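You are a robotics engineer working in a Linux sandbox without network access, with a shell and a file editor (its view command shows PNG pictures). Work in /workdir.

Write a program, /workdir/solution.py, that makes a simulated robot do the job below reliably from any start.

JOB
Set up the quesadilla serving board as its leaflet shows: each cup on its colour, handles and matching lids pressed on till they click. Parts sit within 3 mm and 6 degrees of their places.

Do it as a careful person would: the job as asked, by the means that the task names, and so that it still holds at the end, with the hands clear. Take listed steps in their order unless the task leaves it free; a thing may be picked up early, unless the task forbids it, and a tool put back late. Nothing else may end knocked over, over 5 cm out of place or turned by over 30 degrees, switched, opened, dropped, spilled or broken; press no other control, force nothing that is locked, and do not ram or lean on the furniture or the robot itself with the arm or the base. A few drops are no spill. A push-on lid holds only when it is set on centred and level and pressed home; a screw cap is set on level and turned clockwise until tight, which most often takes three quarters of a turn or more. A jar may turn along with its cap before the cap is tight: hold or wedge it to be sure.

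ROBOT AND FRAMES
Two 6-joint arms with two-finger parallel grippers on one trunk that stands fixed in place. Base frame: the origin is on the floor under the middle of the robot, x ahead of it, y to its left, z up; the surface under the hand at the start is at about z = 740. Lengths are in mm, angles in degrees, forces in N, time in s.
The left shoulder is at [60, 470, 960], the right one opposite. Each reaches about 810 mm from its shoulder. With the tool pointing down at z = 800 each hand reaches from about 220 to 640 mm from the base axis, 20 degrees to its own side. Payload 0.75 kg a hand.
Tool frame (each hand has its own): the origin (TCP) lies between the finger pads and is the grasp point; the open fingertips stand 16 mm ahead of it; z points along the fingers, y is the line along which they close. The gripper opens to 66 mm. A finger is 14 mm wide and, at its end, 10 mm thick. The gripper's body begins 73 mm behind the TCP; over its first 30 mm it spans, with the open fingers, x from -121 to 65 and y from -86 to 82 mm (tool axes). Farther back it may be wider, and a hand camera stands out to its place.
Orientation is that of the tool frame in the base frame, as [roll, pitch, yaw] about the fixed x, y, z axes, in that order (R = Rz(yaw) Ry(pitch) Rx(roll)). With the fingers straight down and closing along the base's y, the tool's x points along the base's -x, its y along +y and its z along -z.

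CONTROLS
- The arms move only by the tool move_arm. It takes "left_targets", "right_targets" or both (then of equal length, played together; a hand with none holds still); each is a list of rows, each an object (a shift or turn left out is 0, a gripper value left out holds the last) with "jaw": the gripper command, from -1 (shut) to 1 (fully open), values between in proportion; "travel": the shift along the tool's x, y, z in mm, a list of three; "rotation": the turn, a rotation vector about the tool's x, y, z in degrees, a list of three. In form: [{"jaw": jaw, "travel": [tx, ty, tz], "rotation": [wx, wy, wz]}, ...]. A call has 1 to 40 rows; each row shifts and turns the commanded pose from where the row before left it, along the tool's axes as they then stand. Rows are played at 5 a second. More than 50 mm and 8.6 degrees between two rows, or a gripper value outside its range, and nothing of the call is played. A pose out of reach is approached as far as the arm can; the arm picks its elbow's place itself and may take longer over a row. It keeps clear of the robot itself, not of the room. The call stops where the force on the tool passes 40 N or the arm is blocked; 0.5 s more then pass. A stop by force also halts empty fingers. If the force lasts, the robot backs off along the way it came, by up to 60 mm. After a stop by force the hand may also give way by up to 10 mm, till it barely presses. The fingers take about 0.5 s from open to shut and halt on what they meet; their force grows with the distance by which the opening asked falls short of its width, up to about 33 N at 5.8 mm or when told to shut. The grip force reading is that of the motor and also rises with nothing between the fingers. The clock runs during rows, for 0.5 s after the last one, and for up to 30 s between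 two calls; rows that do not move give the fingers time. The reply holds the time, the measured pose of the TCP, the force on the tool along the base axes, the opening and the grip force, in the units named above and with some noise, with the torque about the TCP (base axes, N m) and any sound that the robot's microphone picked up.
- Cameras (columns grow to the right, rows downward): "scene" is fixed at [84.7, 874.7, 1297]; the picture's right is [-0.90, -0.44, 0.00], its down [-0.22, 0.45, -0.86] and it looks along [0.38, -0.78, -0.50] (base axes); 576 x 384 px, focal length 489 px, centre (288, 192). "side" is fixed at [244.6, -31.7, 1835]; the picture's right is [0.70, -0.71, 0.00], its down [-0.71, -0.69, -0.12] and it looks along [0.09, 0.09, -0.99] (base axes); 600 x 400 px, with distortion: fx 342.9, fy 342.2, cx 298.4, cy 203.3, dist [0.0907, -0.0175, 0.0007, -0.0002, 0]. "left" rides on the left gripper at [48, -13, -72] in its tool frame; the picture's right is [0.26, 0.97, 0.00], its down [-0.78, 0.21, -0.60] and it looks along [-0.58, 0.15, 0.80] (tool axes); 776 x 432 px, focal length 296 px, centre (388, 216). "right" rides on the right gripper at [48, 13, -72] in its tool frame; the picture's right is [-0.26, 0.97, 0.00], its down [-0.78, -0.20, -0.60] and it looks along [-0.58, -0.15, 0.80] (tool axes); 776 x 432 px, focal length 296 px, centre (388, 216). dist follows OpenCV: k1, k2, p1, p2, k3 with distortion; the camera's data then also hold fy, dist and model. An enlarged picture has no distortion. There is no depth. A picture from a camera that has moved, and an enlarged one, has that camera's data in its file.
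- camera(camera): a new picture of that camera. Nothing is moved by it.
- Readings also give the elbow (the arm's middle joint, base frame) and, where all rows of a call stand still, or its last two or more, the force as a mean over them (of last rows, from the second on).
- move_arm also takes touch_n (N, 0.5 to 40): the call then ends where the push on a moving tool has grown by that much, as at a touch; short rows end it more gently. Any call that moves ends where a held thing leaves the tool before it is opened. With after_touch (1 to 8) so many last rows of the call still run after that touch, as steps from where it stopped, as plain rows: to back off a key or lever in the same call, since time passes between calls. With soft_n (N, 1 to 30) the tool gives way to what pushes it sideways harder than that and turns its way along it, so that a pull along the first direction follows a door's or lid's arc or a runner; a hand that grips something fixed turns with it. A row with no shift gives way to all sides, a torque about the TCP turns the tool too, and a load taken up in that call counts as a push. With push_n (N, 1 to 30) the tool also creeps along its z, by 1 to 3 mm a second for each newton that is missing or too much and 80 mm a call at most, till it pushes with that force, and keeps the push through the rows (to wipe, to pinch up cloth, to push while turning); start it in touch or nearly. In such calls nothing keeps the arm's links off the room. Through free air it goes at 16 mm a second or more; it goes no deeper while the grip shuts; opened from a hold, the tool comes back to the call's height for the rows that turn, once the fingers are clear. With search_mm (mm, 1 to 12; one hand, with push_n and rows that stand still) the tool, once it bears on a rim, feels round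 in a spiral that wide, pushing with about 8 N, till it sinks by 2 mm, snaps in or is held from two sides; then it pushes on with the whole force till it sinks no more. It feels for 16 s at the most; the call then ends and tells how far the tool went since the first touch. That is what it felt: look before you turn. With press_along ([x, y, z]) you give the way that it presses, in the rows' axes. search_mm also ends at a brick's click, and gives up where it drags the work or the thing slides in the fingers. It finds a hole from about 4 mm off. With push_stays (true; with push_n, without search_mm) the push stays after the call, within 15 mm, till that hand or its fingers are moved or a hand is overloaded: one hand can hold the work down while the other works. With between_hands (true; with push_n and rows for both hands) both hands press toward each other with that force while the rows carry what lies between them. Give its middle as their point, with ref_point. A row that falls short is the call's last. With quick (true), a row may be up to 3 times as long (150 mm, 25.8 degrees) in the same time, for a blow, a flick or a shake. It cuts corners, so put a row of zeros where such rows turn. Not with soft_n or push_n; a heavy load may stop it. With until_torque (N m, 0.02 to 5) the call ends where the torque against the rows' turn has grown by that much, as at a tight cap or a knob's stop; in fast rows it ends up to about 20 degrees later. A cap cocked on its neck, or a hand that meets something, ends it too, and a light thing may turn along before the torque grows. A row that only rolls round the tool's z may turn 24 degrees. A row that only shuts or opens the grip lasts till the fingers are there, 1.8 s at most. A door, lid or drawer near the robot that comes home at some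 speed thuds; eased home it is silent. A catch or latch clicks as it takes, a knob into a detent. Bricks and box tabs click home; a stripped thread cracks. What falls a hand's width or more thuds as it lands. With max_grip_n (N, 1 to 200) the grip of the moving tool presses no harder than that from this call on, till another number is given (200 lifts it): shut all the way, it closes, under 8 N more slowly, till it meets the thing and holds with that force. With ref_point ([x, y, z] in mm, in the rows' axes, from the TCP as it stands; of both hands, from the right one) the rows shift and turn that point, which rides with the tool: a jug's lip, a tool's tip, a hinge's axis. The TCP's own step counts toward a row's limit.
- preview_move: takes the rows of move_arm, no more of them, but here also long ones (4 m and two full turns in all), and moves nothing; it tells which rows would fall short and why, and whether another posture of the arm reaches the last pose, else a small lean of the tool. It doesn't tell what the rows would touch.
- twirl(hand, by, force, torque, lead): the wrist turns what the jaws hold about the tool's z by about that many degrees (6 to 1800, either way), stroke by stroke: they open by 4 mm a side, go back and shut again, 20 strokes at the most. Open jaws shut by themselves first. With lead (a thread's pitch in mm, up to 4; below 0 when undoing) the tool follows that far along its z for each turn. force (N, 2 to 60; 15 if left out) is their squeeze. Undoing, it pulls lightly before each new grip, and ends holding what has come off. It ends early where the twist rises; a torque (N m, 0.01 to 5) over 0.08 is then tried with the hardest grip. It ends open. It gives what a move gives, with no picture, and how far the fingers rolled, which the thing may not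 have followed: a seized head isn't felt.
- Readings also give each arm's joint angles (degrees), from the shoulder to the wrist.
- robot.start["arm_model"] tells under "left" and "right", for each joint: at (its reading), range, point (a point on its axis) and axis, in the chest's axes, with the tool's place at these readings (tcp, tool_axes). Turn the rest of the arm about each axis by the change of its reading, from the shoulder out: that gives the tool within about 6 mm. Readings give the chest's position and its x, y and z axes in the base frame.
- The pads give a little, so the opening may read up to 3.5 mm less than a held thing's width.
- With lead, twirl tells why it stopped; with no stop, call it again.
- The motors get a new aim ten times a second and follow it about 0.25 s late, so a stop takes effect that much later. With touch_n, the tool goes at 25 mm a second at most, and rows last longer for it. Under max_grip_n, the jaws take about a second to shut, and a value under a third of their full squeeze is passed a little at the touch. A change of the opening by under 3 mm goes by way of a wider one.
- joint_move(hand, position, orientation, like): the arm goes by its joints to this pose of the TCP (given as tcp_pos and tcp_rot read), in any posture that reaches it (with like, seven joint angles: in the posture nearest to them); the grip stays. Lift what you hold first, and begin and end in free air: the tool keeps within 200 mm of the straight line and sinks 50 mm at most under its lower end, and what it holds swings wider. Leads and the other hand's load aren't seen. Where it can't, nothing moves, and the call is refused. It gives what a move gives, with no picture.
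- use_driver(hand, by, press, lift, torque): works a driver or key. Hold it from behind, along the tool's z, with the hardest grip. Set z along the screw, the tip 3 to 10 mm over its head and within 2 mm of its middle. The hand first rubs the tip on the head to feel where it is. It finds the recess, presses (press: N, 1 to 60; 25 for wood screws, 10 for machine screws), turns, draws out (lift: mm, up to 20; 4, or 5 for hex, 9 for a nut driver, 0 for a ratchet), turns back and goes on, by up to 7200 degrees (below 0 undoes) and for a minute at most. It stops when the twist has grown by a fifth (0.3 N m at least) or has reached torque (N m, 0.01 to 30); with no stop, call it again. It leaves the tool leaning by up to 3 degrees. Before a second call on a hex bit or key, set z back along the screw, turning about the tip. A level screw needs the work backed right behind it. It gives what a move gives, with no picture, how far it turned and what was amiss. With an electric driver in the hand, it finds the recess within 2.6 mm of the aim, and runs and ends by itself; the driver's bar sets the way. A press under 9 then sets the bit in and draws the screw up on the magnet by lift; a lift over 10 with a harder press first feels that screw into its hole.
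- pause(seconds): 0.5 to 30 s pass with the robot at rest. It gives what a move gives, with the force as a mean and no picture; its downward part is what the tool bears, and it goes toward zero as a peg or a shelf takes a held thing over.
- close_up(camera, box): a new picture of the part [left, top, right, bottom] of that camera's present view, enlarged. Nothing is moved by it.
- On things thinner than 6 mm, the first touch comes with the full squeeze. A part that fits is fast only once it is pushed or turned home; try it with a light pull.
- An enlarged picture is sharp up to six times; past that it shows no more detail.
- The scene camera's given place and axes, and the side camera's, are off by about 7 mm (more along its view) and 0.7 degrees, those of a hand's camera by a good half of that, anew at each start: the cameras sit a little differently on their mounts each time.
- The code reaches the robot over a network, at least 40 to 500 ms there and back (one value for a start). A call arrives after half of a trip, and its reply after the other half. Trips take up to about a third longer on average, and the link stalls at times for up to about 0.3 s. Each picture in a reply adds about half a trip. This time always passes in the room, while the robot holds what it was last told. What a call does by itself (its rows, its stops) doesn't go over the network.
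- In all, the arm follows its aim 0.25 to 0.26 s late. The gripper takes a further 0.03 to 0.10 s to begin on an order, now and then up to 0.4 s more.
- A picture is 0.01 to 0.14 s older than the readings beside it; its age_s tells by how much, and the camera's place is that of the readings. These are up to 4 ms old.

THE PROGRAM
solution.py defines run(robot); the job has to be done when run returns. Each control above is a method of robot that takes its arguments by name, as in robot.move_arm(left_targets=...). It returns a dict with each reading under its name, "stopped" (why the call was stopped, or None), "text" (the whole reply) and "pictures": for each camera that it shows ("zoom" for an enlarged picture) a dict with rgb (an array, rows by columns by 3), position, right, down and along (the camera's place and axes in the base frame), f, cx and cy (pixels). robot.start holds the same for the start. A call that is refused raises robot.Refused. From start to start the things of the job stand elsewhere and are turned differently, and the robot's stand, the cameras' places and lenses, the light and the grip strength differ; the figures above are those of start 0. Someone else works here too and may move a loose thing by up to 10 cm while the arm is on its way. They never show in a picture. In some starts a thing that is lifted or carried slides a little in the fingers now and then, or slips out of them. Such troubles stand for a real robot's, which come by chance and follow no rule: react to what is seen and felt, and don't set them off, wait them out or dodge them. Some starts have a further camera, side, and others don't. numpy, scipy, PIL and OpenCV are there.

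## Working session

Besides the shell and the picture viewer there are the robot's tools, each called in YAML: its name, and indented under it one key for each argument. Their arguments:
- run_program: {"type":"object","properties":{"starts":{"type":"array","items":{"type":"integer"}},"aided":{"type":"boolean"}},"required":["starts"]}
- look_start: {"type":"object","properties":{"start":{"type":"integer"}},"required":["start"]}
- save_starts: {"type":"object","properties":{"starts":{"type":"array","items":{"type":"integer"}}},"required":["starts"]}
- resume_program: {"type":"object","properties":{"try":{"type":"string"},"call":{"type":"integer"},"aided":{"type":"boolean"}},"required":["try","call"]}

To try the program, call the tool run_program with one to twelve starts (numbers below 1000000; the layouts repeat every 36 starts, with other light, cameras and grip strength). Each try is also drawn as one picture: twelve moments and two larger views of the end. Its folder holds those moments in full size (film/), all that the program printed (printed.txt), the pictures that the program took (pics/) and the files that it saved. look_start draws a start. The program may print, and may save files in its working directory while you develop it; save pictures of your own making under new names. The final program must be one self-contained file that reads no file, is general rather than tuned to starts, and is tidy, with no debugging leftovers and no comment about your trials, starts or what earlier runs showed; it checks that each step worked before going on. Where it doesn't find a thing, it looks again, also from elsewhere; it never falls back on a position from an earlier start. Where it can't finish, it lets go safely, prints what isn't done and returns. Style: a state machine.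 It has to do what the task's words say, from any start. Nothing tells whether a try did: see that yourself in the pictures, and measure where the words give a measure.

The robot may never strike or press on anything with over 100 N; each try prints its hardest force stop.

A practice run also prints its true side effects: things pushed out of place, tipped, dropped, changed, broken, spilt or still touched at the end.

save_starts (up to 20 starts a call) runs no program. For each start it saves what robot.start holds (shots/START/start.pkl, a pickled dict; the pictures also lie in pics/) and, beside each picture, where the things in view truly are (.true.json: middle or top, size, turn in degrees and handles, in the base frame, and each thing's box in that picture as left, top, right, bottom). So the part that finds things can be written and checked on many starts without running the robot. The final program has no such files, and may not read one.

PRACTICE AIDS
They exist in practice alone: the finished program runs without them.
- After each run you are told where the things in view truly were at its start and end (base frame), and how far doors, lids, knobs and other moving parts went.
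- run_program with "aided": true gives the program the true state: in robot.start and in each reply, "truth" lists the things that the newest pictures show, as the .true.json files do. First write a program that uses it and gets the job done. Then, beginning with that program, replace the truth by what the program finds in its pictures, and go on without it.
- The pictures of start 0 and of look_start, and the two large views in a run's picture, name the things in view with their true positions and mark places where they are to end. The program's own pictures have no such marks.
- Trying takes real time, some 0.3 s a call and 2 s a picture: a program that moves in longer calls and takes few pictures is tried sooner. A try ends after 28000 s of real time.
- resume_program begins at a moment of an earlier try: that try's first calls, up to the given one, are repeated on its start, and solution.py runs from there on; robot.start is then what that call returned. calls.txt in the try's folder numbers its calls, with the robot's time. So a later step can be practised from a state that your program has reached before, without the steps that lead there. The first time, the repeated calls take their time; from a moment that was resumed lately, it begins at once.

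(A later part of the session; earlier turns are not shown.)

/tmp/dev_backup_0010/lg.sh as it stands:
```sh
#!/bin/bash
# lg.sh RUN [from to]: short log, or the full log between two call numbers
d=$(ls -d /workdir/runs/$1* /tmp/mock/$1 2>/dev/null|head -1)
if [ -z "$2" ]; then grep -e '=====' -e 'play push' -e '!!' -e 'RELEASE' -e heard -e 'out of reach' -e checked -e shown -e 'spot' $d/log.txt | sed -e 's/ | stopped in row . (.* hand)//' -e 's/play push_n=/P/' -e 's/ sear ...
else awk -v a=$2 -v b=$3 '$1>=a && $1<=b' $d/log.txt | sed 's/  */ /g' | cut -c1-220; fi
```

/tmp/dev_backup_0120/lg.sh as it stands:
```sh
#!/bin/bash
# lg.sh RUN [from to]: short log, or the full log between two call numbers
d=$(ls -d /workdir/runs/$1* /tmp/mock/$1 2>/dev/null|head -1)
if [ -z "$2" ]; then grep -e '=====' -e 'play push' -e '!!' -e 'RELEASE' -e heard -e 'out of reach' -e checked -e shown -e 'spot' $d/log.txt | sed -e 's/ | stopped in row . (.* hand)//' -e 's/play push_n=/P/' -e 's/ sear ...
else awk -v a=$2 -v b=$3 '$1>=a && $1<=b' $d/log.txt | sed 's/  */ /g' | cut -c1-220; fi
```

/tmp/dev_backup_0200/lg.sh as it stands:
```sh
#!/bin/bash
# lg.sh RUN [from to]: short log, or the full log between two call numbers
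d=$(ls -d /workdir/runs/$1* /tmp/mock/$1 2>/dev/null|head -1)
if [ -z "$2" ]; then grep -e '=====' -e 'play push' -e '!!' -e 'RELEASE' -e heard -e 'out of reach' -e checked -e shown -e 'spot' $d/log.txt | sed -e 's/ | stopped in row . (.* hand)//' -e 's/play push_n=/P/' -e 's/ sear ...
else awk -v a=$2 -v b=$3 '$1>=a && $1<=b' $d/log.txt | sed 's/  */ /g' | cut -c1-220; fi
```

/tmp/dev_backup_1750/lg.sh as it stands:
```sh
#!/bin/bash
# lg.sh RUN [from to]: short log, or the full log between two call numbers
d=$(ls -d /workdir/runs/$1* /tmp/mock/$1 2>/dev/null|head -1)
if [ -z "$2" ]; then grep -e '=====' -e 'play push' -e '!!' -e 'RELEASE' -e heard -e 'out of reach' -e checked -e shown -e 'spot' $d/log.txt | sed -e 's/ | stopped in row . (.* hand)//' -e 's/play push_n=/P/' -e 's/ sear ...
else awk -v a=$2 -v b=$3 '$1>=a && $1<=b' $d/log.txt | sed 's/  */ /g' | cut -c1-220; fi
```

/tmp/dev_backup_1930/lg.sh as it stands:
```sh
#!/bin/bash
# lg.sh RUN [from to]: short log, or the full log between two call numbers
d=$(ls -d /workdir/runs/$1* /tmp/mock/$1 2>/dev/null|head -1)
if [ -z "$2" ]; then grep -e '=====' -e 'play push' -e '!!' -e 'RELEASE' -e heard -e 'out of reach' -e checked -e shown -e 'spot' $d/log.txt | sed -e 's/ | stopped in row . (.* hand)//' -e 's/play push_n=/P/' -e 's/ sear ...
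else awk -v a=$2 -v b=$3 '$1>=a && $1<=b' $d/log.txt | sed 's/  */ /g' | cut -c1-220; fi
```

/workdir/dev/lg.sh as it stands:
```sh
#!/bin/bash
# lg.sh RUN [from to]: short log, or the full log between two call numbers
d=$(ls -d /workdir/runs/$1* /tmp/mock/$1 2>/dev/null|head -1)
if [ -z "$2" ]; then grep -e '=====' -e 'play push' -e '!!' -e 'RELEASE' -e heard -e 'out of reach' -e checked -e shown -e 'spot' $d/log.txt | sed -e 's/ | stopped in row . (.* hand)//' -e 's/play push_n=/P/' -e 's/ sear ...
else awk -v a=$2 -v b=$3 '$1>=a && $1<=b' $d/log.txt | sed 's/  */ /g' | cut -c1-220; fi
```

View /tmp/m.png

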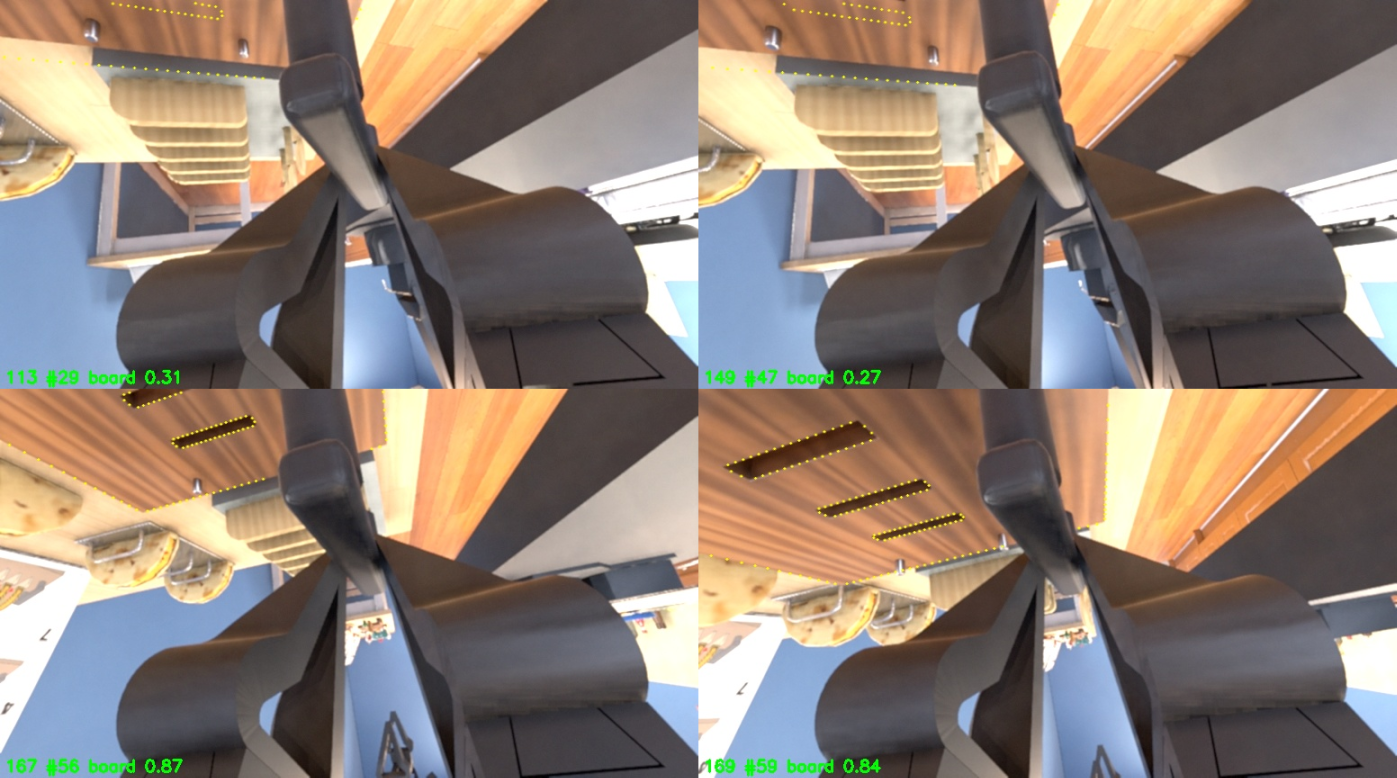

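```bash
cd /workdir/dev; sed -n 262,467p p1_geom.py; sed -n 1,94p p3_seeing.py
```

```text
        return np.vstack(found)


def moved(shape, A, B):
    """How far a shape's corners move, at the most, from one pose to another."""
    return np.linalg.norm(apply(A, shape.corners) - apply(B, shape.corners), axis=1).max()


class Group:
    """Shapes that stand fixed to each other, each with its pose in the group's frame. The first counts most."""

    def __init__(self, members):
        self.members = members
        self.corners = np.vstack([apply(T, shape.corners) for shape, T in members])

    def outline(self, eye):
        found = []
        for i, (shape, T) in enumerate(self.members):
            marks = shape.outline(apply(inv(T), eye))
            marks = np.c_[apply(T, marks[:, :3]), marks[:, 3:6] @ T[:3, :3].T, marks[:, 6:9] @ T[:3, :3].T, marks[:, 9:]]
            found.append(np.c_[marks[:, :12], marks[:, 12] * (0.4 if i else 1), np.full(len(marks), i)])
        marks = np.vstack(found)
        for i, (shape, T) in enumerate(self.members):
            back = inv(T)
            marks = marks[~shape.hides(apply(back, eye), apply(back, marks[:, :3]), 0.3) | (marks[:, 13] == i)]
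        return marks[:, :13]


# ---------------------------------------------------------------- pictures and model fitting

def camera_frame(picture):
    U, _, V = np.linalg.svd(np.array([picture["right"], picture["down"], picture["along"]]).T)
    return pose(U @ V, picture["position"])


class View:
    """A picture with its camera frame and its colour features (brightness, redness, yellowness)."""

    def __init__(self, picture, frame, blockers=()):
        self.frame, self.blockers = frame, list(blockers)
        self.f, self.centre = picture["f"], np.array([picture["cx"], picture["cy"]]) - 0.5
        rgb = picture["rgb"].astype(np.float32)
        self.size = np.array(rgb.shape[1::-1])
        rgb /= max(np.percentile(rgb[::4, ::4].mean(2), 88), 8.0)
        log = np.log(rgb + 0.06)
        light = 2 * np.sqrt(rgb @ np.float32([0.3, 0.59, 0.11]) + 0.01)
        self.features = np.dstack([light, 0.7 * (log[..., 0] - log[..., 1]), 0.7 * (log[..., 1] - log[..., 2])])
        self.classes = {}

    @property
    def eye(self):
        return self.frame[:3, 3]

    @functools.lru_cache(maxsize=10)
    def smooth(self, sigma):
        return cv2.GaussianBlur(self.features, (0, 0), sigma)

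    def free(self):
        return self.uncovered(self.blockers)

    def uncovered(self, shapes):
        """The pixels that none of the shapes, each at its pose, covers."""
        mask = np.ones(self.size[::-1], np.uint8)
        for shape, T in shapes:
            for solid in shape.solids:
                corners = apply(T, solid.corners)
                if ((corners - self.eye) @ self.frame[:3, 2]).max() > 0:
                    hull = cv2.convexHull(self.project(corners).clip(-3e4, 3e4).astype(np.int32))
                    cv2.fillConvexPoly(mask, hull, 0)
        return cv2.erode(mask, np.ones((7, 7)))

    def project(self, points):
        X = apply(inv(self.frame), points)
        return self.centre + self.f * X[..., :2] / np.maximum(X[..., 2:], 1.0)

    def cast(self, pixels, z):
        """Where the rays through the pixels meet the level plane at height z."""
        pixels = np.asarray(pixels, float)
        rays = np.c_[(pixels - self.centre) / self.f, np.ones(len(pixels))] @ self.frame[:3, :3].T
        return self.eye + rays * ((z - self.eye[2]) / np.minimum(rays[:, 2], -1e-3))[:, None]

    def sees(self, points, blockers=(), margin=1.5):
        uv = self.project(points)
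        seen = ((uv > 3) & (uv < self.size - 4)).all(1) & ((points - self.eye) @ self.frame[:3, 2] > 15)
        for shape, T in self.blockers + list(blockers):
            if seen.any():
                back = inv(T)
                seen[seen] = ~shape.hides(apply(back, self.eye), apply(back, points[seen]), margin)
        return seen

    def sample(self, pixels, sigma=0.6):
        return cv2.remap(self.smooth(round(sigma * 5) / 5), np.atleast_3d(pixels).astype(np.float32), None, cv2.INTER_LINEAR,
                         borderMode=cv2.BORDER_REPLICATE)


class Edges:
    """The edges that a shape at a pose should show in a view, and how they move when it is nudged.
    They are measured in grains: pixels, or more than that where a pixel is finer than the shapes are true."""

    def __init__(self, view, shape, T, blockers):
        marks = shape.outline(apply(inv(T), view.eye))
        self.total = marks[:, 12].sum()
        marks = marks[view.sees(apply(T, marks[:, :3]), blockers)]
        self.view, self.marks, self.contrast = view, marks, marks[:, 9:12]
        M = inv(view.frame) @ T
        X, R = apply(M, marks[:, :3]), M[:3, :3]
        self.uv = view.centre + view.f * X[:, :2] / X[:, 2:]
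        tangent = marks[:, 3:6] @ R.T
        tangent = tangent[:, :2] - X[:, :2] / X[:, 2:] * tangent[:, 2:]
        self.weight = marks[:, 12] * np.clip(1.5 * np.linalg.norm(tangent, axis=1), 0, 1)
        self.tangent = unit(tangent)
        normal = self.tangent[:, ::-1] * (1, -1)
        slope = np.c_[normal, -(normal * X[:, :2]).sum(1) / X[:, 2]] * (view.f / X[:, 2:]) @ R
        inward = np.where((slope * marks[:, 6:9]).sum(1) < 0, -1.0, 1.0)[:, None]
        grain = np.clip(GRAIN * view.f / X[:, 2:], 1, 2.4)
        self.normal, slope = normal * inward * grain, slope * inward / grain
        self.tangent, self.blur = self.tangent * grain, 0.6 * np.median(grain) if len(X) else 0.6
        self.jacobian = np.c_[slope, np.cross(marks[:, :3], slope) * RAD]

    def responses(self, half, step):
        """Edge strength along each sample's normal, at 2 * half + 1 places."""
        k = np.arange(-half - 1, half + 2) * step
        line = self.uv[:, None] + k[None, :, None] * self.normal[:, None]
        along = 1.3 * step * self.tangent[:, None]
        values = sum(self.view.sample(line + s * along, self.blur * step) for s in (-1, 0, 1)) / 3
        change = (values[:, 2:] - values[:, :-2]) / 2
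        strength = np.linalg.norm(change, axis=2)
        signed = (change * self.contrast[:, None]).sum(2)
        known = self.contrast.any(1)[:, None]
        inside = ((line > 0) & (line < self.view.size - 1)).all(2)[:, 1:-1]
        return np.where(known, np.sqrt(np.clip(signed, 0, None) * strength), strength) * inside


class Fit:
    """A fitted pose with its support (share of the seen edges found) and its information matrix."""

    def __init__(self, T, support=0.0, seen=0.0, share=0.0, information=None):
        self.T, self.support, self.seen, self.share = T, support, seen, share
        self.information = np.zeros((6, 6)) if information is None else information


def search(edges, spread, start, rng):
    """The best nudge (in standard deviations) over whole response profiles, by cross-entropy search."""
    moves = np.hstack([e.jacobian.T for e in edges]).T @ spread
    step = float(np.clip(np.percentile(np.linalg.norm(moves, axis=1), 80) / 8, 1.0, 6.0))
    half = 30
    table = np.vstack([e.responses(half, step) for e in edges])
    table = table / (table + 0.04)
    table = (table - table.mean(1, keepdims=True)) * np.concatenate([e.weight for e in edges])[:, None]
    table[:, [0, -1]] = 0
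    pick = rng.permutation(len(table))[:350]
    table, moves = table[pick].astype(np.float32), (moves[pick] / step).astype(np.float32)
    rows = np.arange(len(table)) * table.shape[1]
    scale = np.abs(table).max(1).sum() + 1e-6

    def score(z):
        index = np.clip(z.astype(np.float32) @ moves.T + (half + 0.5), 0, 2 * half).astype(np.int32)
        return table.ravel()[index + rows].sum(1) / scale - 0.006 * ((z + start) ** 2).sum(1)

    n = spread.shape[1]
    z = np.vstack([np.zeros(n), rng.normal(size=(4000, n)) * rng.choice([0.4, 0.9, 1.4], (4000, 1)) - start])
    for width in (0.35, 0.2, 0.12, 0.07, 0.04):
        elite = z[np.argsort(-score(z))[:24]]
        z = np.vstack([elite, np.repeat(elite, 30, 0) + rng.normal(size=(720, n)) * width])
    return z[np.argmax(score(z))], step


def track(views, shape, T, sigma, blockers=(), coarse=True):
    """Fits a shape to one or more views. sigma holds the prior's standard deviations of a nudge
    of T, or is a matrix whose columns are such nudges."""
    sigma = np.asarray(sigma, float)
    spread = np.diag(sigma)[:, sigma > 0] if sigma.ndim == 1 else sigma
    z, rng, step = np.zeros(spread.shape[1]), np.random.default_rng(0), 1.0

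    def edges_now():
        found = [Edges(view, shape, nudge(T, spread @ z), blockers) for view in views]
        return [e for e in found if len(e.uv)]

    for narrow in (1.0, 0.35) if coarse else ():
        edges = edges_now()
        if sum(len(e.uv) for e in edges) < 8:
            return Fit(T)
        dz, step = search(edges, spread * narrow, z * (narrow == 1), rng)
        z = z + dz * narrow
    for half, step in ((4, min(max(step, 1.5), 3.0)), (4, 1.0), (3, 1.0)):
        edges = edges_now()
        if sum(len(e.uv) for e in edges) < 8:
            return Fit(T)
        table = np.vstack([e.responses(half, step) for e in edges])
        rows = np.arange(len(table))
        peak = (table * np.exp(-0.5 * (np.arange(-half, half + 1) / half) ** 2))[:, 1:-1].argmax(1) + 1
        a, b, c = table[rows, peak - 1], table[rows, peak], table[rows, peak + 1]
        found = (peak - half + np.clip((a - c) / (2 * (a - 2 * b + c) - 1e-9), -1, 1)) * step
        weight = np.concatenate([e.weight for e in edges])
        quality = b ** 2 / (b ** 2 + 0.02 ** 2) * (b > 0.9 * np.maximum(a, c))
        J = np.vstack([e.jacobian for e in edges])
        A, dz = J @ spread, 0 * z
        for _ in range(6):
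            agree = quality / (1 + ((found - A @ dz) / (0.45 * half * step)) ** 2) ** 2
            w = weight * agree * min(1.0, 60 / weight.sum())
            dz = np.linalg.solve(A.T @ (A * w[:, None]) + np.eye(len(z)), A.T @ (w * found) - z)
        z = z + dz
    seen = sum(e.marks[:, 12].sum() for e in edges)
    return Fit(nudge(T, spread @ z), float(weight @ agree / weight.sum()), float(weight.sum()),
               float(seen / sum(e.total for e in edges)), J.T @ (J * w[:, None]))


# ---------------------------------------------------------------- finding things

class Plan:
    """A level grid over a part of the table, onto which views are laid."""

    def __init__(self, x0, x1, y0, y1, cell):
        self.cell, self.corner = cell, np.array([x0, y0], float)
        self.y, self.x = np.mgrid[y0:y1:cell, x0:x1:cell]

    def lay(self, view, image, z):
        """The image as it lies on the plane at height z, and where that plane is in sight."""
        points = np.stack([self.x, self.y, z + 0 * self.x], -1)
        pixels = view.project(points).astype(np.float32)
        ahead = (points - view.eye) @ view.frame[:3, 2] > 30
        free = cv2.remap(view.free, pixels, None, cv2.INTER_NEAREST, borderValue=0) * ahead
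        return cv2.remap(image, pixels, None, cv2.INTER_LINEAR, borderMode=cv2.BORDER_REPLICATE), free.astype(np.float32)

    def cover(self, image, points, value, margin=0.0):
        """Sets the cells of an image that lie under some points, or within a margin of them."""
        points = (points[:, None] + ring(margin, 8)).reshape(-1, 3)
        cv2.fillConvexPoly(image, cv2.convexHull(np.rint((points[:, :2] - self.corner) / self.cell).astype(np.int32)), value)

    def correlate(self, maps, points, weights, yaw):
        """For each place of a turned pattern of points: the sum of the maps under them, with their weights."""
        cells = np.rint(apply(turn(2, yaw), points)[:, :2] / self.cell).astype(int)
        half = np.abs(cells).max()
        total = 0
        for image, weight in zip(maps, weights):
            kernel = np.zeros((2 * half + 1, 2 * half + 1), np.float32)
            np.add.at(kernel, (cells[:, 1] + half, cells[:, 0] + half), weight)
            total = total + cv2.filter2D(image, -1, kernel, borderType=cv2.BORDER_CONSTANT)
        return total

    def sample(self, image, points):
        cells = np.float32((points[..., :2] - self.corner) / self.cell)
        return cv2.remap(image, cells, None, cv2.INTER_NEAREST, borderMode=cv2.BORDER_REPLICATE)

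    def summits(self, scores, labels, count, apart):
        """The best scores in a stack of maps, each with its place and the label of its map."""
        scores = np.array(scores)
        best, found = scores.max(0), []
        for _ in range(count):
            row, column = np.unravel_index(best.argmax(), best.shape)
            x, y = self.x[row, column], self.y[row, column]
            found.append((float(best[row, column]), (x, y), labels[scores[:, row, column].argmax()]))
            best[np.hypot(self.x - x, self.y - y) < apart] = -np.inf
        return found

    def peaks(self, scores, yaws, z, count, apart):
        """The best poses in a stack of score maps, one for each yaw."""
        return [(score, flat(*place, z, yaw)) for score, place, yaw in self.summits(scores, yaws, count, apart)]


def sweep_board(view, plan, yaws, marks, z=BOARD_Z):
    """Poses at which the board's marks match the slopes of brightness and redness in a view."""
    image, free = plan.lay(view, view.smooth(1.0), z - 2)
    image, free = cv2.GaussianBlur(image, (0, 0), 1.0), cv2.erode(free, np.ones((3, 3)))
    maps = []
    for channel in (0, 1):
        slope = [cv2.Sobel(image[..., channel], -1, *order) / 8 for order in ((1, 0), (0, 1))]
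        maps += [s / (np.hypot(*slope) + 0.05) * free for s in slope]
    scores = []
    for yaw in yaws:
        inward = apply(turn(2, yaw), marks[:, 6:9])
        weights = [inward[:, axis] * marks[:, 9 + channel] * marks[:, 12] for channel in (0, 1) for axis in (0, 1)]
        scores.append(plan.correlate(maps, marks[:, :3], weights, yaw) / marks[:, 12].sum())
    return plan.peaks(scores, yaws, z, 4, 20)


def fit_board(view, guess, doubt):
    """Fits the board in a view from a hand whose own pose is in doubt."""
    return track([view], BOARD.shape, guess, about(view.tool, guess, doubt * np.array([8, 8, 8, 2.5, 2.5, 2.5])))


def spot_board(view, guesses):
    """Finds the board in a view from a hand that isn't calibrated yet, to which it may seem too high or too low."""
    fits = [fit_board(view, guess, 1.0) for guess in guesses]
    for rise in (0, -18, 18, -36, 36):
        if not any(fit.support > 0.6 for fit in fits):
            poses = sweep_board(view, Plan(200, 640, -340, 340, 3.0), np.arange(0, 360, 4), BOARD.shape.marks, BOARD_Z + rise)
            fits += [fit_board(view, T, 1.0) for _, T in poses[:2]]
    return max(fits, key=lambda fit: fit.support)


def about(frame, T, sigma):
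    """Nudges of T that amount to nudges of another frame with the given standard deviations."""
    D = inv(frame) @ T
    R, p = D[:3, :3].T, D[:3, 3]
    swing = np.cross(np.eye(3), p).T * RAD
    return np.block([[R, R @ swing], [np.zeros((3, 3)), R]]) * np.asarray(sigma, float)
```

```bash
cd /workdir/dev; bash lg.sh 031_start61 546 606 | grep -v "^[0-9]* play max\|fingers sup" | cut -c1-150 | awk '!/fit.*spoon.*seen (1[5-9][0-9]|2[0-9][0-9])/' | head -70
```

```text
546 move l 4 [367.8 337.9 804.7] err [-0.3 0.3 0.9] 0.6 Fz 1.9 op 30.7 
547 move l 3 [367.8 337.9 799.7] err [0.2 0.0 0.4] 0.7 Fz 2.5 op 30.7 
549 move l 3 [367.9 338.2 808.1] err [ 0.0 0.1 -2.5] 0.4 Fz -4.1 op 7.0 
550 move l 5 [367.9 338.2 845.1] err [ 0.3 1.3 -2.1] 0.1 Fz -5.0 op 7.0 
550 -- ALIGN
551 move l 18 [460.4 -33.0 897.0] err [-2.3 1.3 -4.8] 0.6 Fz 0.2 op 7.0 
552 fit 222 spoon sup 0.87 seen 49 share 0.44 d [-0.1 -0.0 0.1 -0.2 -0.4 -7.3] at [457.6 -33.2 836.4]
552 fit 223 spoon sup 0.87 seen 49 share 0.43 d [-0.6 -0.2 0.9 -0.2 -1.2 -5.4] at [457.4 -32.8 837.2]
552 fit 224 board sup 0.79 seen 120 share 0.18 d [ 0.6 -0.5 0.3 0.0 0.1 -0.2] at [455.4 69.2 764.3]
553 move l 8 [459.3 -34.1 830.8] err [ 0.3 -0.5 0.3] 0.3 Fz 2.5 op 7.0 
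554 fit 225 spoon sup 0.76 seen 46 share 0.41 d [ 1.1 0.2 0.6 0.0 -0.9 -7.8] at [460.1 -37.0 775.7]
554 fit 226 spoon sup 0.76 seen 47 share 0.42 d [ 0.6 0.1 1.4 0.0 -1.3 -7.6] at [460.0 -36.6 776.5]
554 fit 227 board sup 0.77 seen 163 share 0.27 d [ 0.1 -0.2 0.0 0.1 0.1 0.1] at [455.2 69.1 764.0]
555 move l 2 [459.1 -33.9 824.9] err [0.5 0.2 0.3] 0.3 Fz 2.0 op 7.0 
555 -- INSERT
556 move l 2 [459.1 -33.9 821.9] err [-0.9 -0.6 -0.4] 0.1 Fz 2.7 op 7.0 
557 move l 1 [459.1 -33.9 821.5] err [-0.7 0.2 -2.7] 0.3 Fz 2.8 op 7.0 
558 move l 3 [459.1 -33.9 815.4] err [-0.4 -0.1 -0.2] 0.4 Fz 2.5 op 7.0 
559 play push_n=3 [460.7 -35.0 803.6] op 7.0 grip 24.4 F [-2.1 3.7 8.6] 
560 move l 1 [459.1 -33.9 803.6] err [ 1.7 -1.0 0.0] 0.4 Fz 7.5 op 7.0 
561 move l 1 [459.1 -33.9 803.6] err [ 0.7 -0.6 5.7] 0.7 Fz -4.2 op 7.0 
561 !! INSERT: the spoon does not go down into its place
561 -- RECOVER
563 move l 3 [459.8 -34.5 817.6] err [-0.1 -0.2 1.6] 0.3 Fz -3.6 op 7.0 
564 move l 5 [459.8 -34.5 849.6] err [ 2.3 -0.3 3.9] 0.6 Fz -3.3 op 7.0 
564 -- SHOW
565 move l 2 [462.1 -34.8 903.1] err [ 2.0 -0.3 5.0] 0.6 Fz -3.7 op 7.0 
567 move l 18 [418.1 89.7 938.1] err [1.1 0.5 1.7] 0.4 Fz -0.7 op 7.0 
569 move r 1 [ 337.3 -499.2 1030.8] err [-2.5 0.9 3.8] 0.4 Fz -1.7 op 65.9 
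571 move r 25 [ 433.8 -107.5 956.0] err [-1.3 -1.9 -1.2] 0.3 Fz 1.5 op 65.9 
573 move r 25 [ 340.0 -500.0 1030.0] err [-0.2 0.6 3.2] 0.4 Fz -2.5 op 65.9 
573 fit 228 spoon sup 0.82 seen 111 share 0.49 d [-1.2 0.1 -0.5 -0.4 2.3 -6.2] at [420.1 90.1 884.0]
573 fit 229 spoon sup 0.73 seen 110 share 0.49 d [-13.0 0.4 1.3 -0.2 17.0 -3.1] at [420.2 90.4 884.0]
573 fit 230 spoon sup 0.83 seen 110 share 0.49 d [ 10.7 0.1 0.8 -0.2 -12.7 -3.6] at [420.0 90.1 884.0]
573 fit 231 spoon sup 0.40 seen 88 share 0.44 d [-11.6 0.9 -0.9 0.4 9.8 -3.4] at [434.5 90.9 884.2]
573 fit 232 spoon sup 0.56 seen 115 share 0.51 d [ 14.4 -0.7 0.8 -0.5 -20.3 -4.4] at [411.3 89.3 884.0]
573 shown spoon [-1.2 -0.1 -0.5 -0.2 2.3 -0.0]
573 -- ALIGN
574 move l 1 [417.5 91.1 942.1] err [-3.1 -0.5 18.5] 1.9 Fz -2.6 op 7.0 
576 move l 18 [459.0 -32.9 896.0] err [-1.4 1.7 -1.9] 0.2 Fz 0.4 op 7.0 
577 fit 233 spoon sup 0.94 seen 47 share 0.41 d [-0.1 0.2 0.2 -0.1 -0.5 -8.3] at [458.5 -33.9 838.8]
577 fit 234 spoon sup 0.90 seen 48 share 0.42 d [-0.7 0.0 1.0 -0.0 -1.8 -5.9] at [458.3 -33.2 839.6]
577 fit 235 board sup 0.80 seen 114 share 0.17 d [-0.1 0.1 0.3 0.0 0.1 0.0] at [455.2 69.3 764.3]
578 move l 8 [459.2 -33.4 830.4] err [ 1.6 0.3 -0.5] 0.3 Fz 1.8 op 7.0 
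579 fit 236 spoon sup 0.71 seen 44 share 0.39 d [ 0.3 0.4 0.1 0.0 -0.5 -8.5] at [460.0 -34.2 771.2]
579 fit 237 spoon sup 0.69 seen 45 share 0.40 d [ 0.2 0.3 0.5 0.1 -1.5 -6.1] at [460.0 -34.2 771.6]
579 fit 238 board sup 0.77 seen 154 share 0.26 d [ 0.2 -0.1 0.1 0.1 0.1 0.0] at [455.1 69.1 764.1]
580 move l 1 [459.1 -33.7 825.1] err [ 0.9 -1.9 0.7] 0.2 Fz 1.1 op 7.0 
580 -- INSERT
581 move l 2 [459.1 -33.7 822.1] err [-1.3 -0.6 -2.6] 0.3 Fz 7.6 op 6.7 
582 move l 1 [459.1 -33.7 819.5] err [-1.4 -0.7 0.0] 0.1 Fz 3.7 op 6.7 
583 move l 1 [459.1 -33.7 819.5] err [-1.3 -0.6 0.1] 0.1 Fz 2.6 op 6.7 
584 move l 1 [459.1 -33.7 819.5] err [-0.6 0.8 0.1] 0.2 Fz 1.5 op 6.7 
585 move l 3 [459.1 -33.7 815.6] err [0.2 0.9 4.1] 0.3 Fz 5.2 op 6.7 
586 play push_n=3 [459.8 -33.6 818.2] op 6.7 grip 23.6 F [-5.9 4.5 4.3] 
587 play push_n=7 search_mm=3.5 [460.3 -35.2 800.2] op 6.7 grip 24.6 F [ 3.8 -7.8 11.1] the left went: [-0.5, -0.9, -3.4]
588 play touch_n=0.5 [460.2 -35.4 800.3] op 6.6 grip 23.5 F [-0.3 0.1 3.6] stopped in row 2 (left hand): the force on the tool changed by as much as w
589 fit 239 spoon sup 0.59 seen 17 share 0.16 d [-0.3 0.3 0.5 -0.0 0.0 -4.7] at [460.9 -38.2 745.9]
589 fit 240 spoon sup 0.44 seen 19 share 0.17 d [-3.7 0.2 -4.7 0.2 4.3 2.3] at [460.7 -34.9 740.6]
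589 fit 241 board sup 0.74 seen 118 share 0.21 d [-0.3 -0.5 0.4 0.2 0.2 0.1] at [454.6 69.4 764.4]
590 move l 1 [458.8 -33.5 800.5] err [ 0.5 -1.0 6.7] 0.6 Fz -2.8 op 6.6 
590 !! INSERT: the spoon does not go down into its place
590 -- RECOVER
592 move l 3 [459.4 -34.4 815.4] err [-0.5 2.2 0.9] 0.6 Fz -4.1 op 6.6 
593 move l 5 [459.4 -34.4 847.4] err [1.0 0.4 1.6] 0.2 Fz -3.3 op 6.6 
593 -- SHOW
594 move l 2 [460.4 -34.0 902.7] err [-0.4 1.0 1.3] 0.4 Fz -2.3 op 6.6 
596 move l 18 [418.0 89.7 937.7] err [-1.0 0.3 -1.3] 0.2 Fz -1.4 op 6.6 
598 move r 1 [ 341.2 -499.8 1034.0] err [ 0.7 -0.3 0.7] 0.2 Fz -3.2 op 65.9 
600 move r 25 [ 432.0 -107.6 953.3] err [ 0.2 -1.0 1.4] 0.2 Fz 1.9 op 65.9 
```

```bash
cd /workdir/dev; for r in 029_start2{0,1,2,3,4,5,6,7} 031_start{28,29,30,31,32,33,34}; do echo "== $r"; bash lg.sh $r | awk '/===== spoon/{on=1} /===== quesad/{on=0} on' | grep -B2 -A1 '!!' | grep -v "^--" | cut -c1-125; done | head -120
```

```text
== 029_start20
== 029_start21
514 P3 [467.6 -26.9 818.3] op 6.7 F [-0.3 0.5 5.7] 
515 P7s3.0 [467.9 -29.6 801.3] op 6.7 F [-5.0 6.5 8.6] went [0.8, -1.2, -1.2]
517 !! INSERT: the spoon seems to have moved in the fingers
529 shown spoon [-1.3 -0.1 2.8 0.1 2.5 0.0]
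== 029_start22
422 P3 [442.2 -97.4 819.6] op 6.7 F [-4.6 5.6 5.3] 
423 P7s3.0 [ 443.1 -100.7 800.5] op 6.7 F [ 0.6 -6.0 11.0] went [1.1, -2.3, -2.7]
426 !! INSERT: the spoon does not go down into its place
438 shown spoon [-4.5 0.5 -0.5 0.1 3.7 -0.0]
== 029_start23
== 029_start24
== 029_start25
538 checked spoon [ 0.1 0.3 -0.0 -0.5 -0.5 0.7] ok 
538 ===== spoon from [369.7 284.5 744.4] to [105.0 0.0] left cost 2.7 lean 32 open 31
554 !! ALIGN: the spoon seems to have moved in the fingers
564 shown spoon [ 0.1 -0.0 0.1 0.0 0.5 -0.0]
== 029_start26
507 P3 [322.4 152.6 811.7] op 6.6 F [ 1.4 -1.7 1.7] 
508 P7s3.0 [321.4 152.2 796.3] op 6.4 F [ 1.6 -4.0 6.4] went [-0.8, 0.5, -2.2]
510 !! INSERT: the spoon seems to have moved in the fingers
522 shown spoon [-3.1 0.1 2.6 -0.1 3.0 0.0]
596 P3 [ 407.9 -181.8 817.7] op 6.8 F [2.8 3.0 7.2] 
597 P7s4.0 [ 405.8 -172.5 812.3] op 6.9 F [-9.0 -5.7 9.8] went [-2.5, 9.3, -5.4]
599 !! INSERT: the spoon does not go down into its place
611 shown spoon [-12.8 -0.4 5.6 1.2 14.8 -0.0]
== 029_start27
432 P3 [328.7 -82.3 819.6] op 6.7 F [0.0 0.3 3.4] 
433 P7s3.0 [329.2 -85.4 801.4] op 6.7 F [ 4.0 -5.7 13.9] went [0.2, -1.5, -2.5]
435 !! INSERT: the spoon seems to have moved in the fingers
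447 shown spoon [-4.2 0.3 4.3 0.3 4.8 0.0]
531 P3 [395.8 -90.7 820.2] op 6.5 F [-1.9 2.1 5.8] 
532 P7s3.0 [396.2 -91.5 816.5] op 6.4 F [-1.3 0.8 7.6] went [0.5, -0.5, -3.6]
534 !! INSERT: the spoon does not go down into its place
546 shown spoon [-3.6 0.0 5.0 -0.1 3.3 -0.0]
599 P3 [330.4 -82.3 820.8] op 6.3 F [-4.8 8.1 5.3] 
600 P7s3.0 [329.2 -84.5 804.7] op 6.3 F [-0.6 1.2 2.8] went [-1.3, -1.8, -15.8]: sank
602 !! INSERT: the spoon does not go down into its place
614 shown spoon [-2.5 0.6 1.0 0.4 2.7 0.0]
== 031_start28
== 031_start29
562 P3 [ 380.8 -189.5 817.6] op 6.6 F [-4.1 -2.6 4.3] 
563 P7s3.0 [ 376.3 -186.7 801.0] op 6.6 F [-2.0 -1.1 1.8] went [-5.0, 2.4, -16.4]: sank
564 !! INSERT: the spoon seems to have moved in the fingers
576 shown spoon [ 3.1 -0.4 2.3 -0.2 -3.3 0.0]
== 031_start30
== 031_start31
504 P3 [398.6 -73.6 819.5] op 6.6 F [-2.2 0.9 2.2] 
505 P7s3.0 [399.2 -73.6 799.7] op 6.5 F [ 5.8 -9.1 9.4] went [-0.6, 0.9, -4.0]
507 !! INSERT: the spoon seems to have moved in the fingers
519 shown spoon [-0.7 0.1 4.8 -0.1 1.7 -0.0]
== 031_start32
420 ===== spoon from [336.9 320.9 743.4] to [105.0 -63.0] RELAY left cost 1.6 lean 24 open 31
439 !! ALIGN: the spoon seems to have moved in the fingers
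451 shown spoon [-1.5 0.1 1.4 0.1 1.3 0.0]
494 P3 [461.4 -84.0 806.6] op 6.7 F [-1.0 -1.7 4.6] 
495 P7s3.5 [458.9 -79.0 797.9] op 6.7 F [10.6 4.5 8.7] went [-2.7, 4.6, -4.7]
497 !! INSERT: the spoon seems to have moved in the fingers
509 shown spoon [ 5.5 -0.0 4.9 0.1 -5.2 -0.0]
540 checked spoon [ 0.1 0.3 0.0 -0.2 -0.4 0.9] ok 
540 ===== spoon from [334.8 270.6 743.7] to [105.0 0.0] left cost 2.9 lean 32 open 31
555 !! ALIGN: the spoon seems to have moved in the fingers
565 shown spoon [ 1.2 0.4 0.4 0.3 -0.3 0.0]
== 031_start33
672 P3 [ 326.6 -127.2 820.9] op 6.5 F [-1.1 5.6 5.9] 
673 P7s3.0 [ 329.1 -130.3 804.0] op 6.4 F [-1.1 4.7 5.3] went [2.2, -2.2, -16.7]: sank
674 !! INSERT: the spoon seems to have moved in the fingers
686 shown spoon [-2.6 -0.3 2.2 -0.0 2.9 0.0]
== 031_start34
426 P3 [448.4 -84.8 817.5] op 6.4 F [ 2.3 -2.6 4.9] 
427 P7s3.0 [451.3 -87.3 813.2] op 6.4 F [ 5.4 -8.6 10.4] went [2.5, -2.4, -4.2]
429 !! INSERT: the spoon does not go down into its place
441 shown spoon [-6.4 -0.1 5.9 0.2 11.0 0.0]
457 -- RELEASE height 3.4 off [ 1.7 -0.7]
461 ===== spoon from [296.9 331.0 744.1] to [105.0 63.0] left cost 5.3 lean 40 open 31
478 !! ALIGN: the spoon seems to have moved in the fingers
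490 shown spoon [-0.9 0.3 0.4 0.6 1.6 0.0]
534 P3 [388.0 -91.6 808.4] op 6.6 F [-5.8 7.3 4.6] 
535 P7s3.0 [388.3 -92.6 801.0] op 6.5 F [-6.8 3.8 8.0] went [0.0, -0.8, -2.7]
537 !! INSERT: the spoon seems to have moved in the fingers
549 shown spoon [-3.8 0.2 2.5 0.3 5.2 0.0]
579 checked spoon [ 0.1 -0.1 0.1 0.1 0.6 -2.0] ok 
579 ===== spoon from [290.1 232.0 744.1] to [105.0 -63.0] left cost 1.7 lean 24 open 31
591 !! ALIGN: the spoon seems to have moved in the fingers
601 shown spoon [ 1.3 0.5 0.5 0.1 -0.3 0.0]
```

```bash
cd /workdir/dev; bash lg.sh 031_start30 575 626 | grep -v "fingers sup" | cut -c1-130 | head -64; bash lg.sh 031_start31 577 604 | cut -c1-130
```

```text
575 move l 3 [341.6 -91.0 894.9] err [-2.4 1.3 4.0] 1.3 Fz -1.3 op 66.0 
575 -- CHECK
576 fit 220 board sup 0.73 seen 245 share 0.33 d [ 0.8 0.0 -0.6 -0.1 0.1 -0.3] at [397.7 -1.4 763.4]
577 move l 1 [339.4 -89.7 899.2] err [-1.7 3.8 3.2] 0.7 Fz -0.6 op 66.0 
579 move l 6 [337.3 -98.8 882.4] err [-1.1 0.7 -1.4] 0.2 Fz -0.6 op 66.0 
580 fit 221 board sup 0.78 seen 276 share 0.39 d [-0.4 0.2 -0.4 -0.0 0.1 0.1] at [397.9 -1.0 763.6]
580 fit 222 spoon sup 0.60 seen 148 share 0.82 d [-0.0 0.4 0.0 0.2 1.0 1.4] at [ 341.7 -109.5 747.5]
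580 fit 223 spoon sup 0.63 seen 147 share 0.82 d [-0.2 0.7 0.1 0.5 1.5 1.3] at [ 342.0 -109.3 747.6]
580 checked spoon [-0.0 0.4 0.0 0.2 1.0 1.4] ok 
580 ===== quesadilla from [560.7 332.0 742.1] to [-10.5 0.0] left cost 3.1 lean 0 open 25
581 move l 17 [534.2 329.2 865.1] err [ 1.0 -0.5 1.1] 0.2 Fz 0.0 op 66.0 
582 fit 224 quesadilla sup 0.81 seen 208 share 1.00 d [ 0.3 0.9 -1.1 0.2 0.0 1.2] at [560.9 332.9 740.9]
583 move l 4 [564.2 333.1 825.9] err [ 0.4 -0.8 -0.1] 0.3 Fz 0.6 op 66.0 
584 fit 225 quesadilla sup 0.78 seen 370 share 0.88 d [-0.1 0.0 -1.0 0.2 0.0 -0.1] at [560.8 332.9 741.0]
584 -- GRASP
585 move l 3 [564.1 333.1 814.0] err [ 0.6 0.5 -0.1] 0.2 Fz 2.3 op 44.9 
586 move l 4 [564.1 333.2 799.0] err [ 2.0 -2.4 11.5] 1.0 Fz 15.1 op 25.1 
586 !! GRASP: the hand does not get to the quesadilla
586 -- RECOVER
589 move l 3 [566.3 331.5 820.1] err [-0.1 3.2 0.3] 0.7 Fz -2.7 op 32.8 
590 move l 5 [566.3 331.5 852.1] err [-2.8 -1.5 -1.8] 0.3 Fz -4.6 op 32.8 
590 ===== quesadilla from [560.8 332.9 741.0] to [-10.5 0.0] left cost 2.9 lean 0 open 25
591 move l 1 [563.5 330.0 864.2] err [ 0.8 -2.2 -0.7] 1.0 Fz -1.9 op 32.8 
593 move l 4 [534.3 329.3 864.0] err [-0.1 -1.8 3.9] 0.6 Fz -1.3 op 65.7 
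594 fit 226 quesadilla sup 0.77 seen 207 share 1.00 d [ 0.8 -0.1 -1.4 0.2 0.0 0.1] at [561.6 332.9 740.6]
595 move l 4 [564.9 333.1 825.6] err [ 2.2 -1.4 0.4] 0.5 Fz -0.3 op 65.7 
596 fit 227 quesadilla sup 0.74 seen 367 share 0.88 d [-0.3 -0.2 -1.2 0.1 0.0 -0.3] at [561.3 332.7 740.8]
596 -- GRASP
597 move l 4 [564.6 333.0 813.8] err [-1.1 0.3 -0.4] 0.2 Fz 2.9 op 39.4 
598 move l 4 [564.6 333.0 798.8] err [ 2.1 -0.5 11.8] 1.2 Fz 14.6 op 25.4 
598 !! GRASP: the hand does not get to the quesadilla
598 -- RECOVER
601 move l 3 [568.6 332.4 821.2] err [-0.4 1.8 -4.9] 0.2 Fz -3.2 op 33.6 
602 move l 5 [568.6 332.4 853.2] err [-1.3 -1.7 -5.1] 0.2 Fz -3.1 op 33.6 
602 ===== quesadilla from [561.3 332.7 740.8] to [-10.5 0.0] left cost 4.3 lean 16 open 25
603 move l 1 [567.4 330.7 864.2] err [ 0.1 -1.6 -2.6] 0.8 Fz -2.8 op 33.6 
605 move l 5 [519.7 327.3 854.1] err [ 0.3 -1.1 1.2] 0.5 Fz 2.3 op 65.4 
606 fit 228 quesadilla sup 0.65 seen 209 share 1.00 d [ 3.1 1.4 -1.2 0.1 0.0 1.0] at [564.3 334.5 740.8]
607 move l 4 [560.1 333.7 825.6] err [-0.6 0.6 0.2] 0.2 Fz 0.5 op 65.4 
608 fit 229 quesadilla sup 0.64 seen 350 share 0.86 d [-0.0 -0.1 -1.5 0.1 0.0 -0.2] at [564.2 334.4 740.5]
608 -- GRASP
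609 move l 4 [562.8 334.0 813.8] err [0.8 0.6 1.0] 0.0 Fz 1.2 op 41.8 
610 move l 4 [565.0 334.3 799.1] err [ 1.5 1.6 -0.0] 0.1 Fz 1.5 op 26.3 
611 move l 3 [565.0 334.4 794.1] err [-0.8 -2.3 -1.6] 0.3 Fz 1.5 op 25.1 
612 move l 1 [565.0 334.4 792.5] err [-1.2 0.8 -1.0] 0.3 Fz 1.6 op 25.1 
613 play max_grip_n=15 [563.9 335.5 791.7] op 13.5 grip 15.7 F [-1.4 0.3 0.4] 
614 move l 3 [563.9 335.5 799.7] err [-2.4 0.7 -1.2] 0.8 Fz -4.1 op 13.5 
615 move l 5 [563.9 335.5 836.7] err [1.5 0.4 0.1] 0.4 Fz -4.0 op 13.5 
615 -- SHOW
616 move l 15 [419.8 90.0 934.2] err [ 1.6 -1.1 0.4] 0.4 Fz -0.1 op 13.5 
618 move r 1 [ 337.1 -499.2 1036.6] err [-0.5 0.6 2.6] 0.7 Fz 0.0 op 65.7 
620 move r 25 [ 434.4 -108.9 938.1] err [-0.0 -0.9 0.1] 0.3 Fz 1.5 op 65.7 
622 move r 25 [ 340.0 -500.0 1030.0] err [-0.5 -0.2 -0.1] 0.2 Fz -2.6 op 65.7 
622 fit 230 quesadilla sup 0.63 seen 232 share 0.68 d [-5.6 0.1 6.2 0.4 0.3 0.4] at [416.0 89.2 889.3]
622 fit 231 quesadilla sup 0.64 seen 231 share 0.68 d [-14.6 0.1 8.8 0.4 14.5 0.3] at [415.9 89.2 889.5]
622 fit 232 quesadilla sup 0.61 seen 235 share 0.69 d [ 3.9 0.1 5.5 0.3 -8.3 0.4] at [415.9 89.2 888.6]
622 fit 233 quesadilla sup 0.51 seen 234 share 0.66 d [-18.3 0.6 4.5 0.1 13.9 -0.1] at [424.2 89.8 883.8]
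622 fit 234 quesadilla sup 0.60 seen 240 share 0.72 d [ 12.7 0.1 8.4 0.3 -10.4 0.6] at [415.9 89.2 889.2]
622 shown quesadilla [-5.6 0.1 6.2 0.4 0.3 0.4]
622 -- ALIGN
623 move l 1 [421.2 88.3 933.0] err [ 0.3 -0.3 0.7] 0.1 Fz -1.4 op 13.5 
625 move l 18 [321.4 74.2 885.1] err [-0.2 -1.6 1.1] 0.4 Fz 2.0 op 13.5 
626 !! ALIGN: the quesadilla seems to have moved in the fingers
626 -- RECOVER
577 move l 3 [337.4 -61.2 897.0] err [-0.4 2.5 5.2] 0.9 Fz -1.5 op 66.0 
577 -- CHECK
578 fit 223 board sup 0.77 seen 266 share 0.37 d [ 0.5 -0.1 -0.1 -0.0 -0.0 -0.1] at [398.6 30.3 763.9]
579 move l 1 [337.0 -58.8 902.3] err [-1.4 3.1 5.6] 0.4 Fz 1.1 op 66.0 
581 move l 6 [333.4 -73.5 883.7] err [-0.4 0.9 -0.6] 0.3 Fz 0.6 op 66.0 
582 fit 224 board sup 0.78 seen 280 share 0.41 d [-0.3 -0.0 -0.1 -0.1 0.0 0.0] at [398.6 30.5 763.9]
582 fit 225 spoon sup 0.74 seen 132 share 0.82 d [ 0.0 -0.1 -0.0 -0.4 -0.1 1.0] at [335.4 -74.4 747.9]
582 fit 226 spoon sup 0.73 seen 132 share 0.82 d [-0.0 -0.3 -0.2 -0.6 -0.0 1.2] at [335.2 -74.4 747.8]
582 checked spoon [ 0.0 -0.1 -0.0 -0.4 -0.1 1.0] ok 
582 ===== quesadilla from [563.9 347.5 742.2] to [-10.5 0.0] left cost 1.6 lean 0 open 25
583 move l 18 [538.3 339.9 865.2] err [ 0.4 -0.6 -0.7] 0.2 Fz -1.2 op 66.0 
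584 fit 227 quesadilla sup 0.75 seen 208 share 1.00 d [ 4.7 2.1 -2.1 0.2 0.0 1.4] at [567.8 350.9 739.9]
585 move l 4 [571.0 351.7 824.9] err [-0.3 0.2 0.4] 0.4 Fz 0.8 op 66.0 
586 fit 228 quesadilla sup 0.71 seen 385 share 0.92 d [-0.9 -0.1 -1.6 0.2 0.0 0.2] at [567.0 350.5 740.4]
586 -- GRASP
587 move l 3 [570.2 351.3 813.4] err [ 0.5 -0.5 -0.9] 0.5 Fz 3.1 op 45.3 
588 move l 4 [570.2 351.4 798.4] err [ 2.5 -2.1 10.7] 1.2 Fz 14.9 op 29.8 
588 !! GRASP: the hand does not get to the quesadilla
588 -- RECOVER
591 move l 3 [573.0 348.6 817.1] err [ 0.2 1.0 -0.4] 0.7 Fz -2.9 op 37.2 
592 move l 5 [573.0 348.6 849.1] err [-1.5 1.2 -2.2] 0.4 Fz -3.4 op 37.2 
592 ===== quesadilla from [567.0 350.5 740.4] to [-10.5 0.0] left cost 1.3 lean 0 open 25
593 move l 1 [571.5 349.8 864.2] err [-0.6 0.4 -0.8] 0.6 Fz -4.0 op 37.2 
595 move l 4 [541.7 341.9 863.4] err [1.6 0.1 4.1] 0.7 Fz -0.5 op 66.0 
596 fit 229 quesadilla sup 0.75 seen 207 share 1.00 d [ 0.7 -0.3 -2.0 0.2 0.0 -0.3] at [567.8 350.5 740.0]
597 move l 4 [571.0 351.3 825.0] err [ 0.7 -0.1 -0.1] 0.3 Fz -0.3 op 66.0 
598 fit 230 quesadilla sup 0.72 seen 383 share 0.91 d [-0.9 -0.3 -1.2 0.1 0.0 -0.2] at [567.0 349.9 740.8]
598 -- GRASP
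599 move l 3 [570.2 350.7 813.8] err [ 0.0 0.2 -1.1] 0.2 Fz 2.3 op 44.9 
600 move l 4 [570.2 350.8 798.8] err [0.8 0.8 2.0] 0.3 Fz 2.6 op 29.9 
601 move l 3 [570.2 350.8 793.8] err [-1.3 0.5 -2.2] 0.4 Fz 1.2 op 30.0 
602 play max_grip_n=15 [569.0 351.0 791.7] op 13.0 grip 15.4 F [-1.2 -0.1 2.4] 
603 move l 3 [569.0 351.0 799.7] err [-2.6 -0.0 -0.4] 0.8 Fz -3.1 op 13.0 
604 move l 5 [569.0 351.0 836.7] err [ 2.5 -1.6 2.2] 0.2 Fz -3.8 op 13.0 
604 -- SHOW
```

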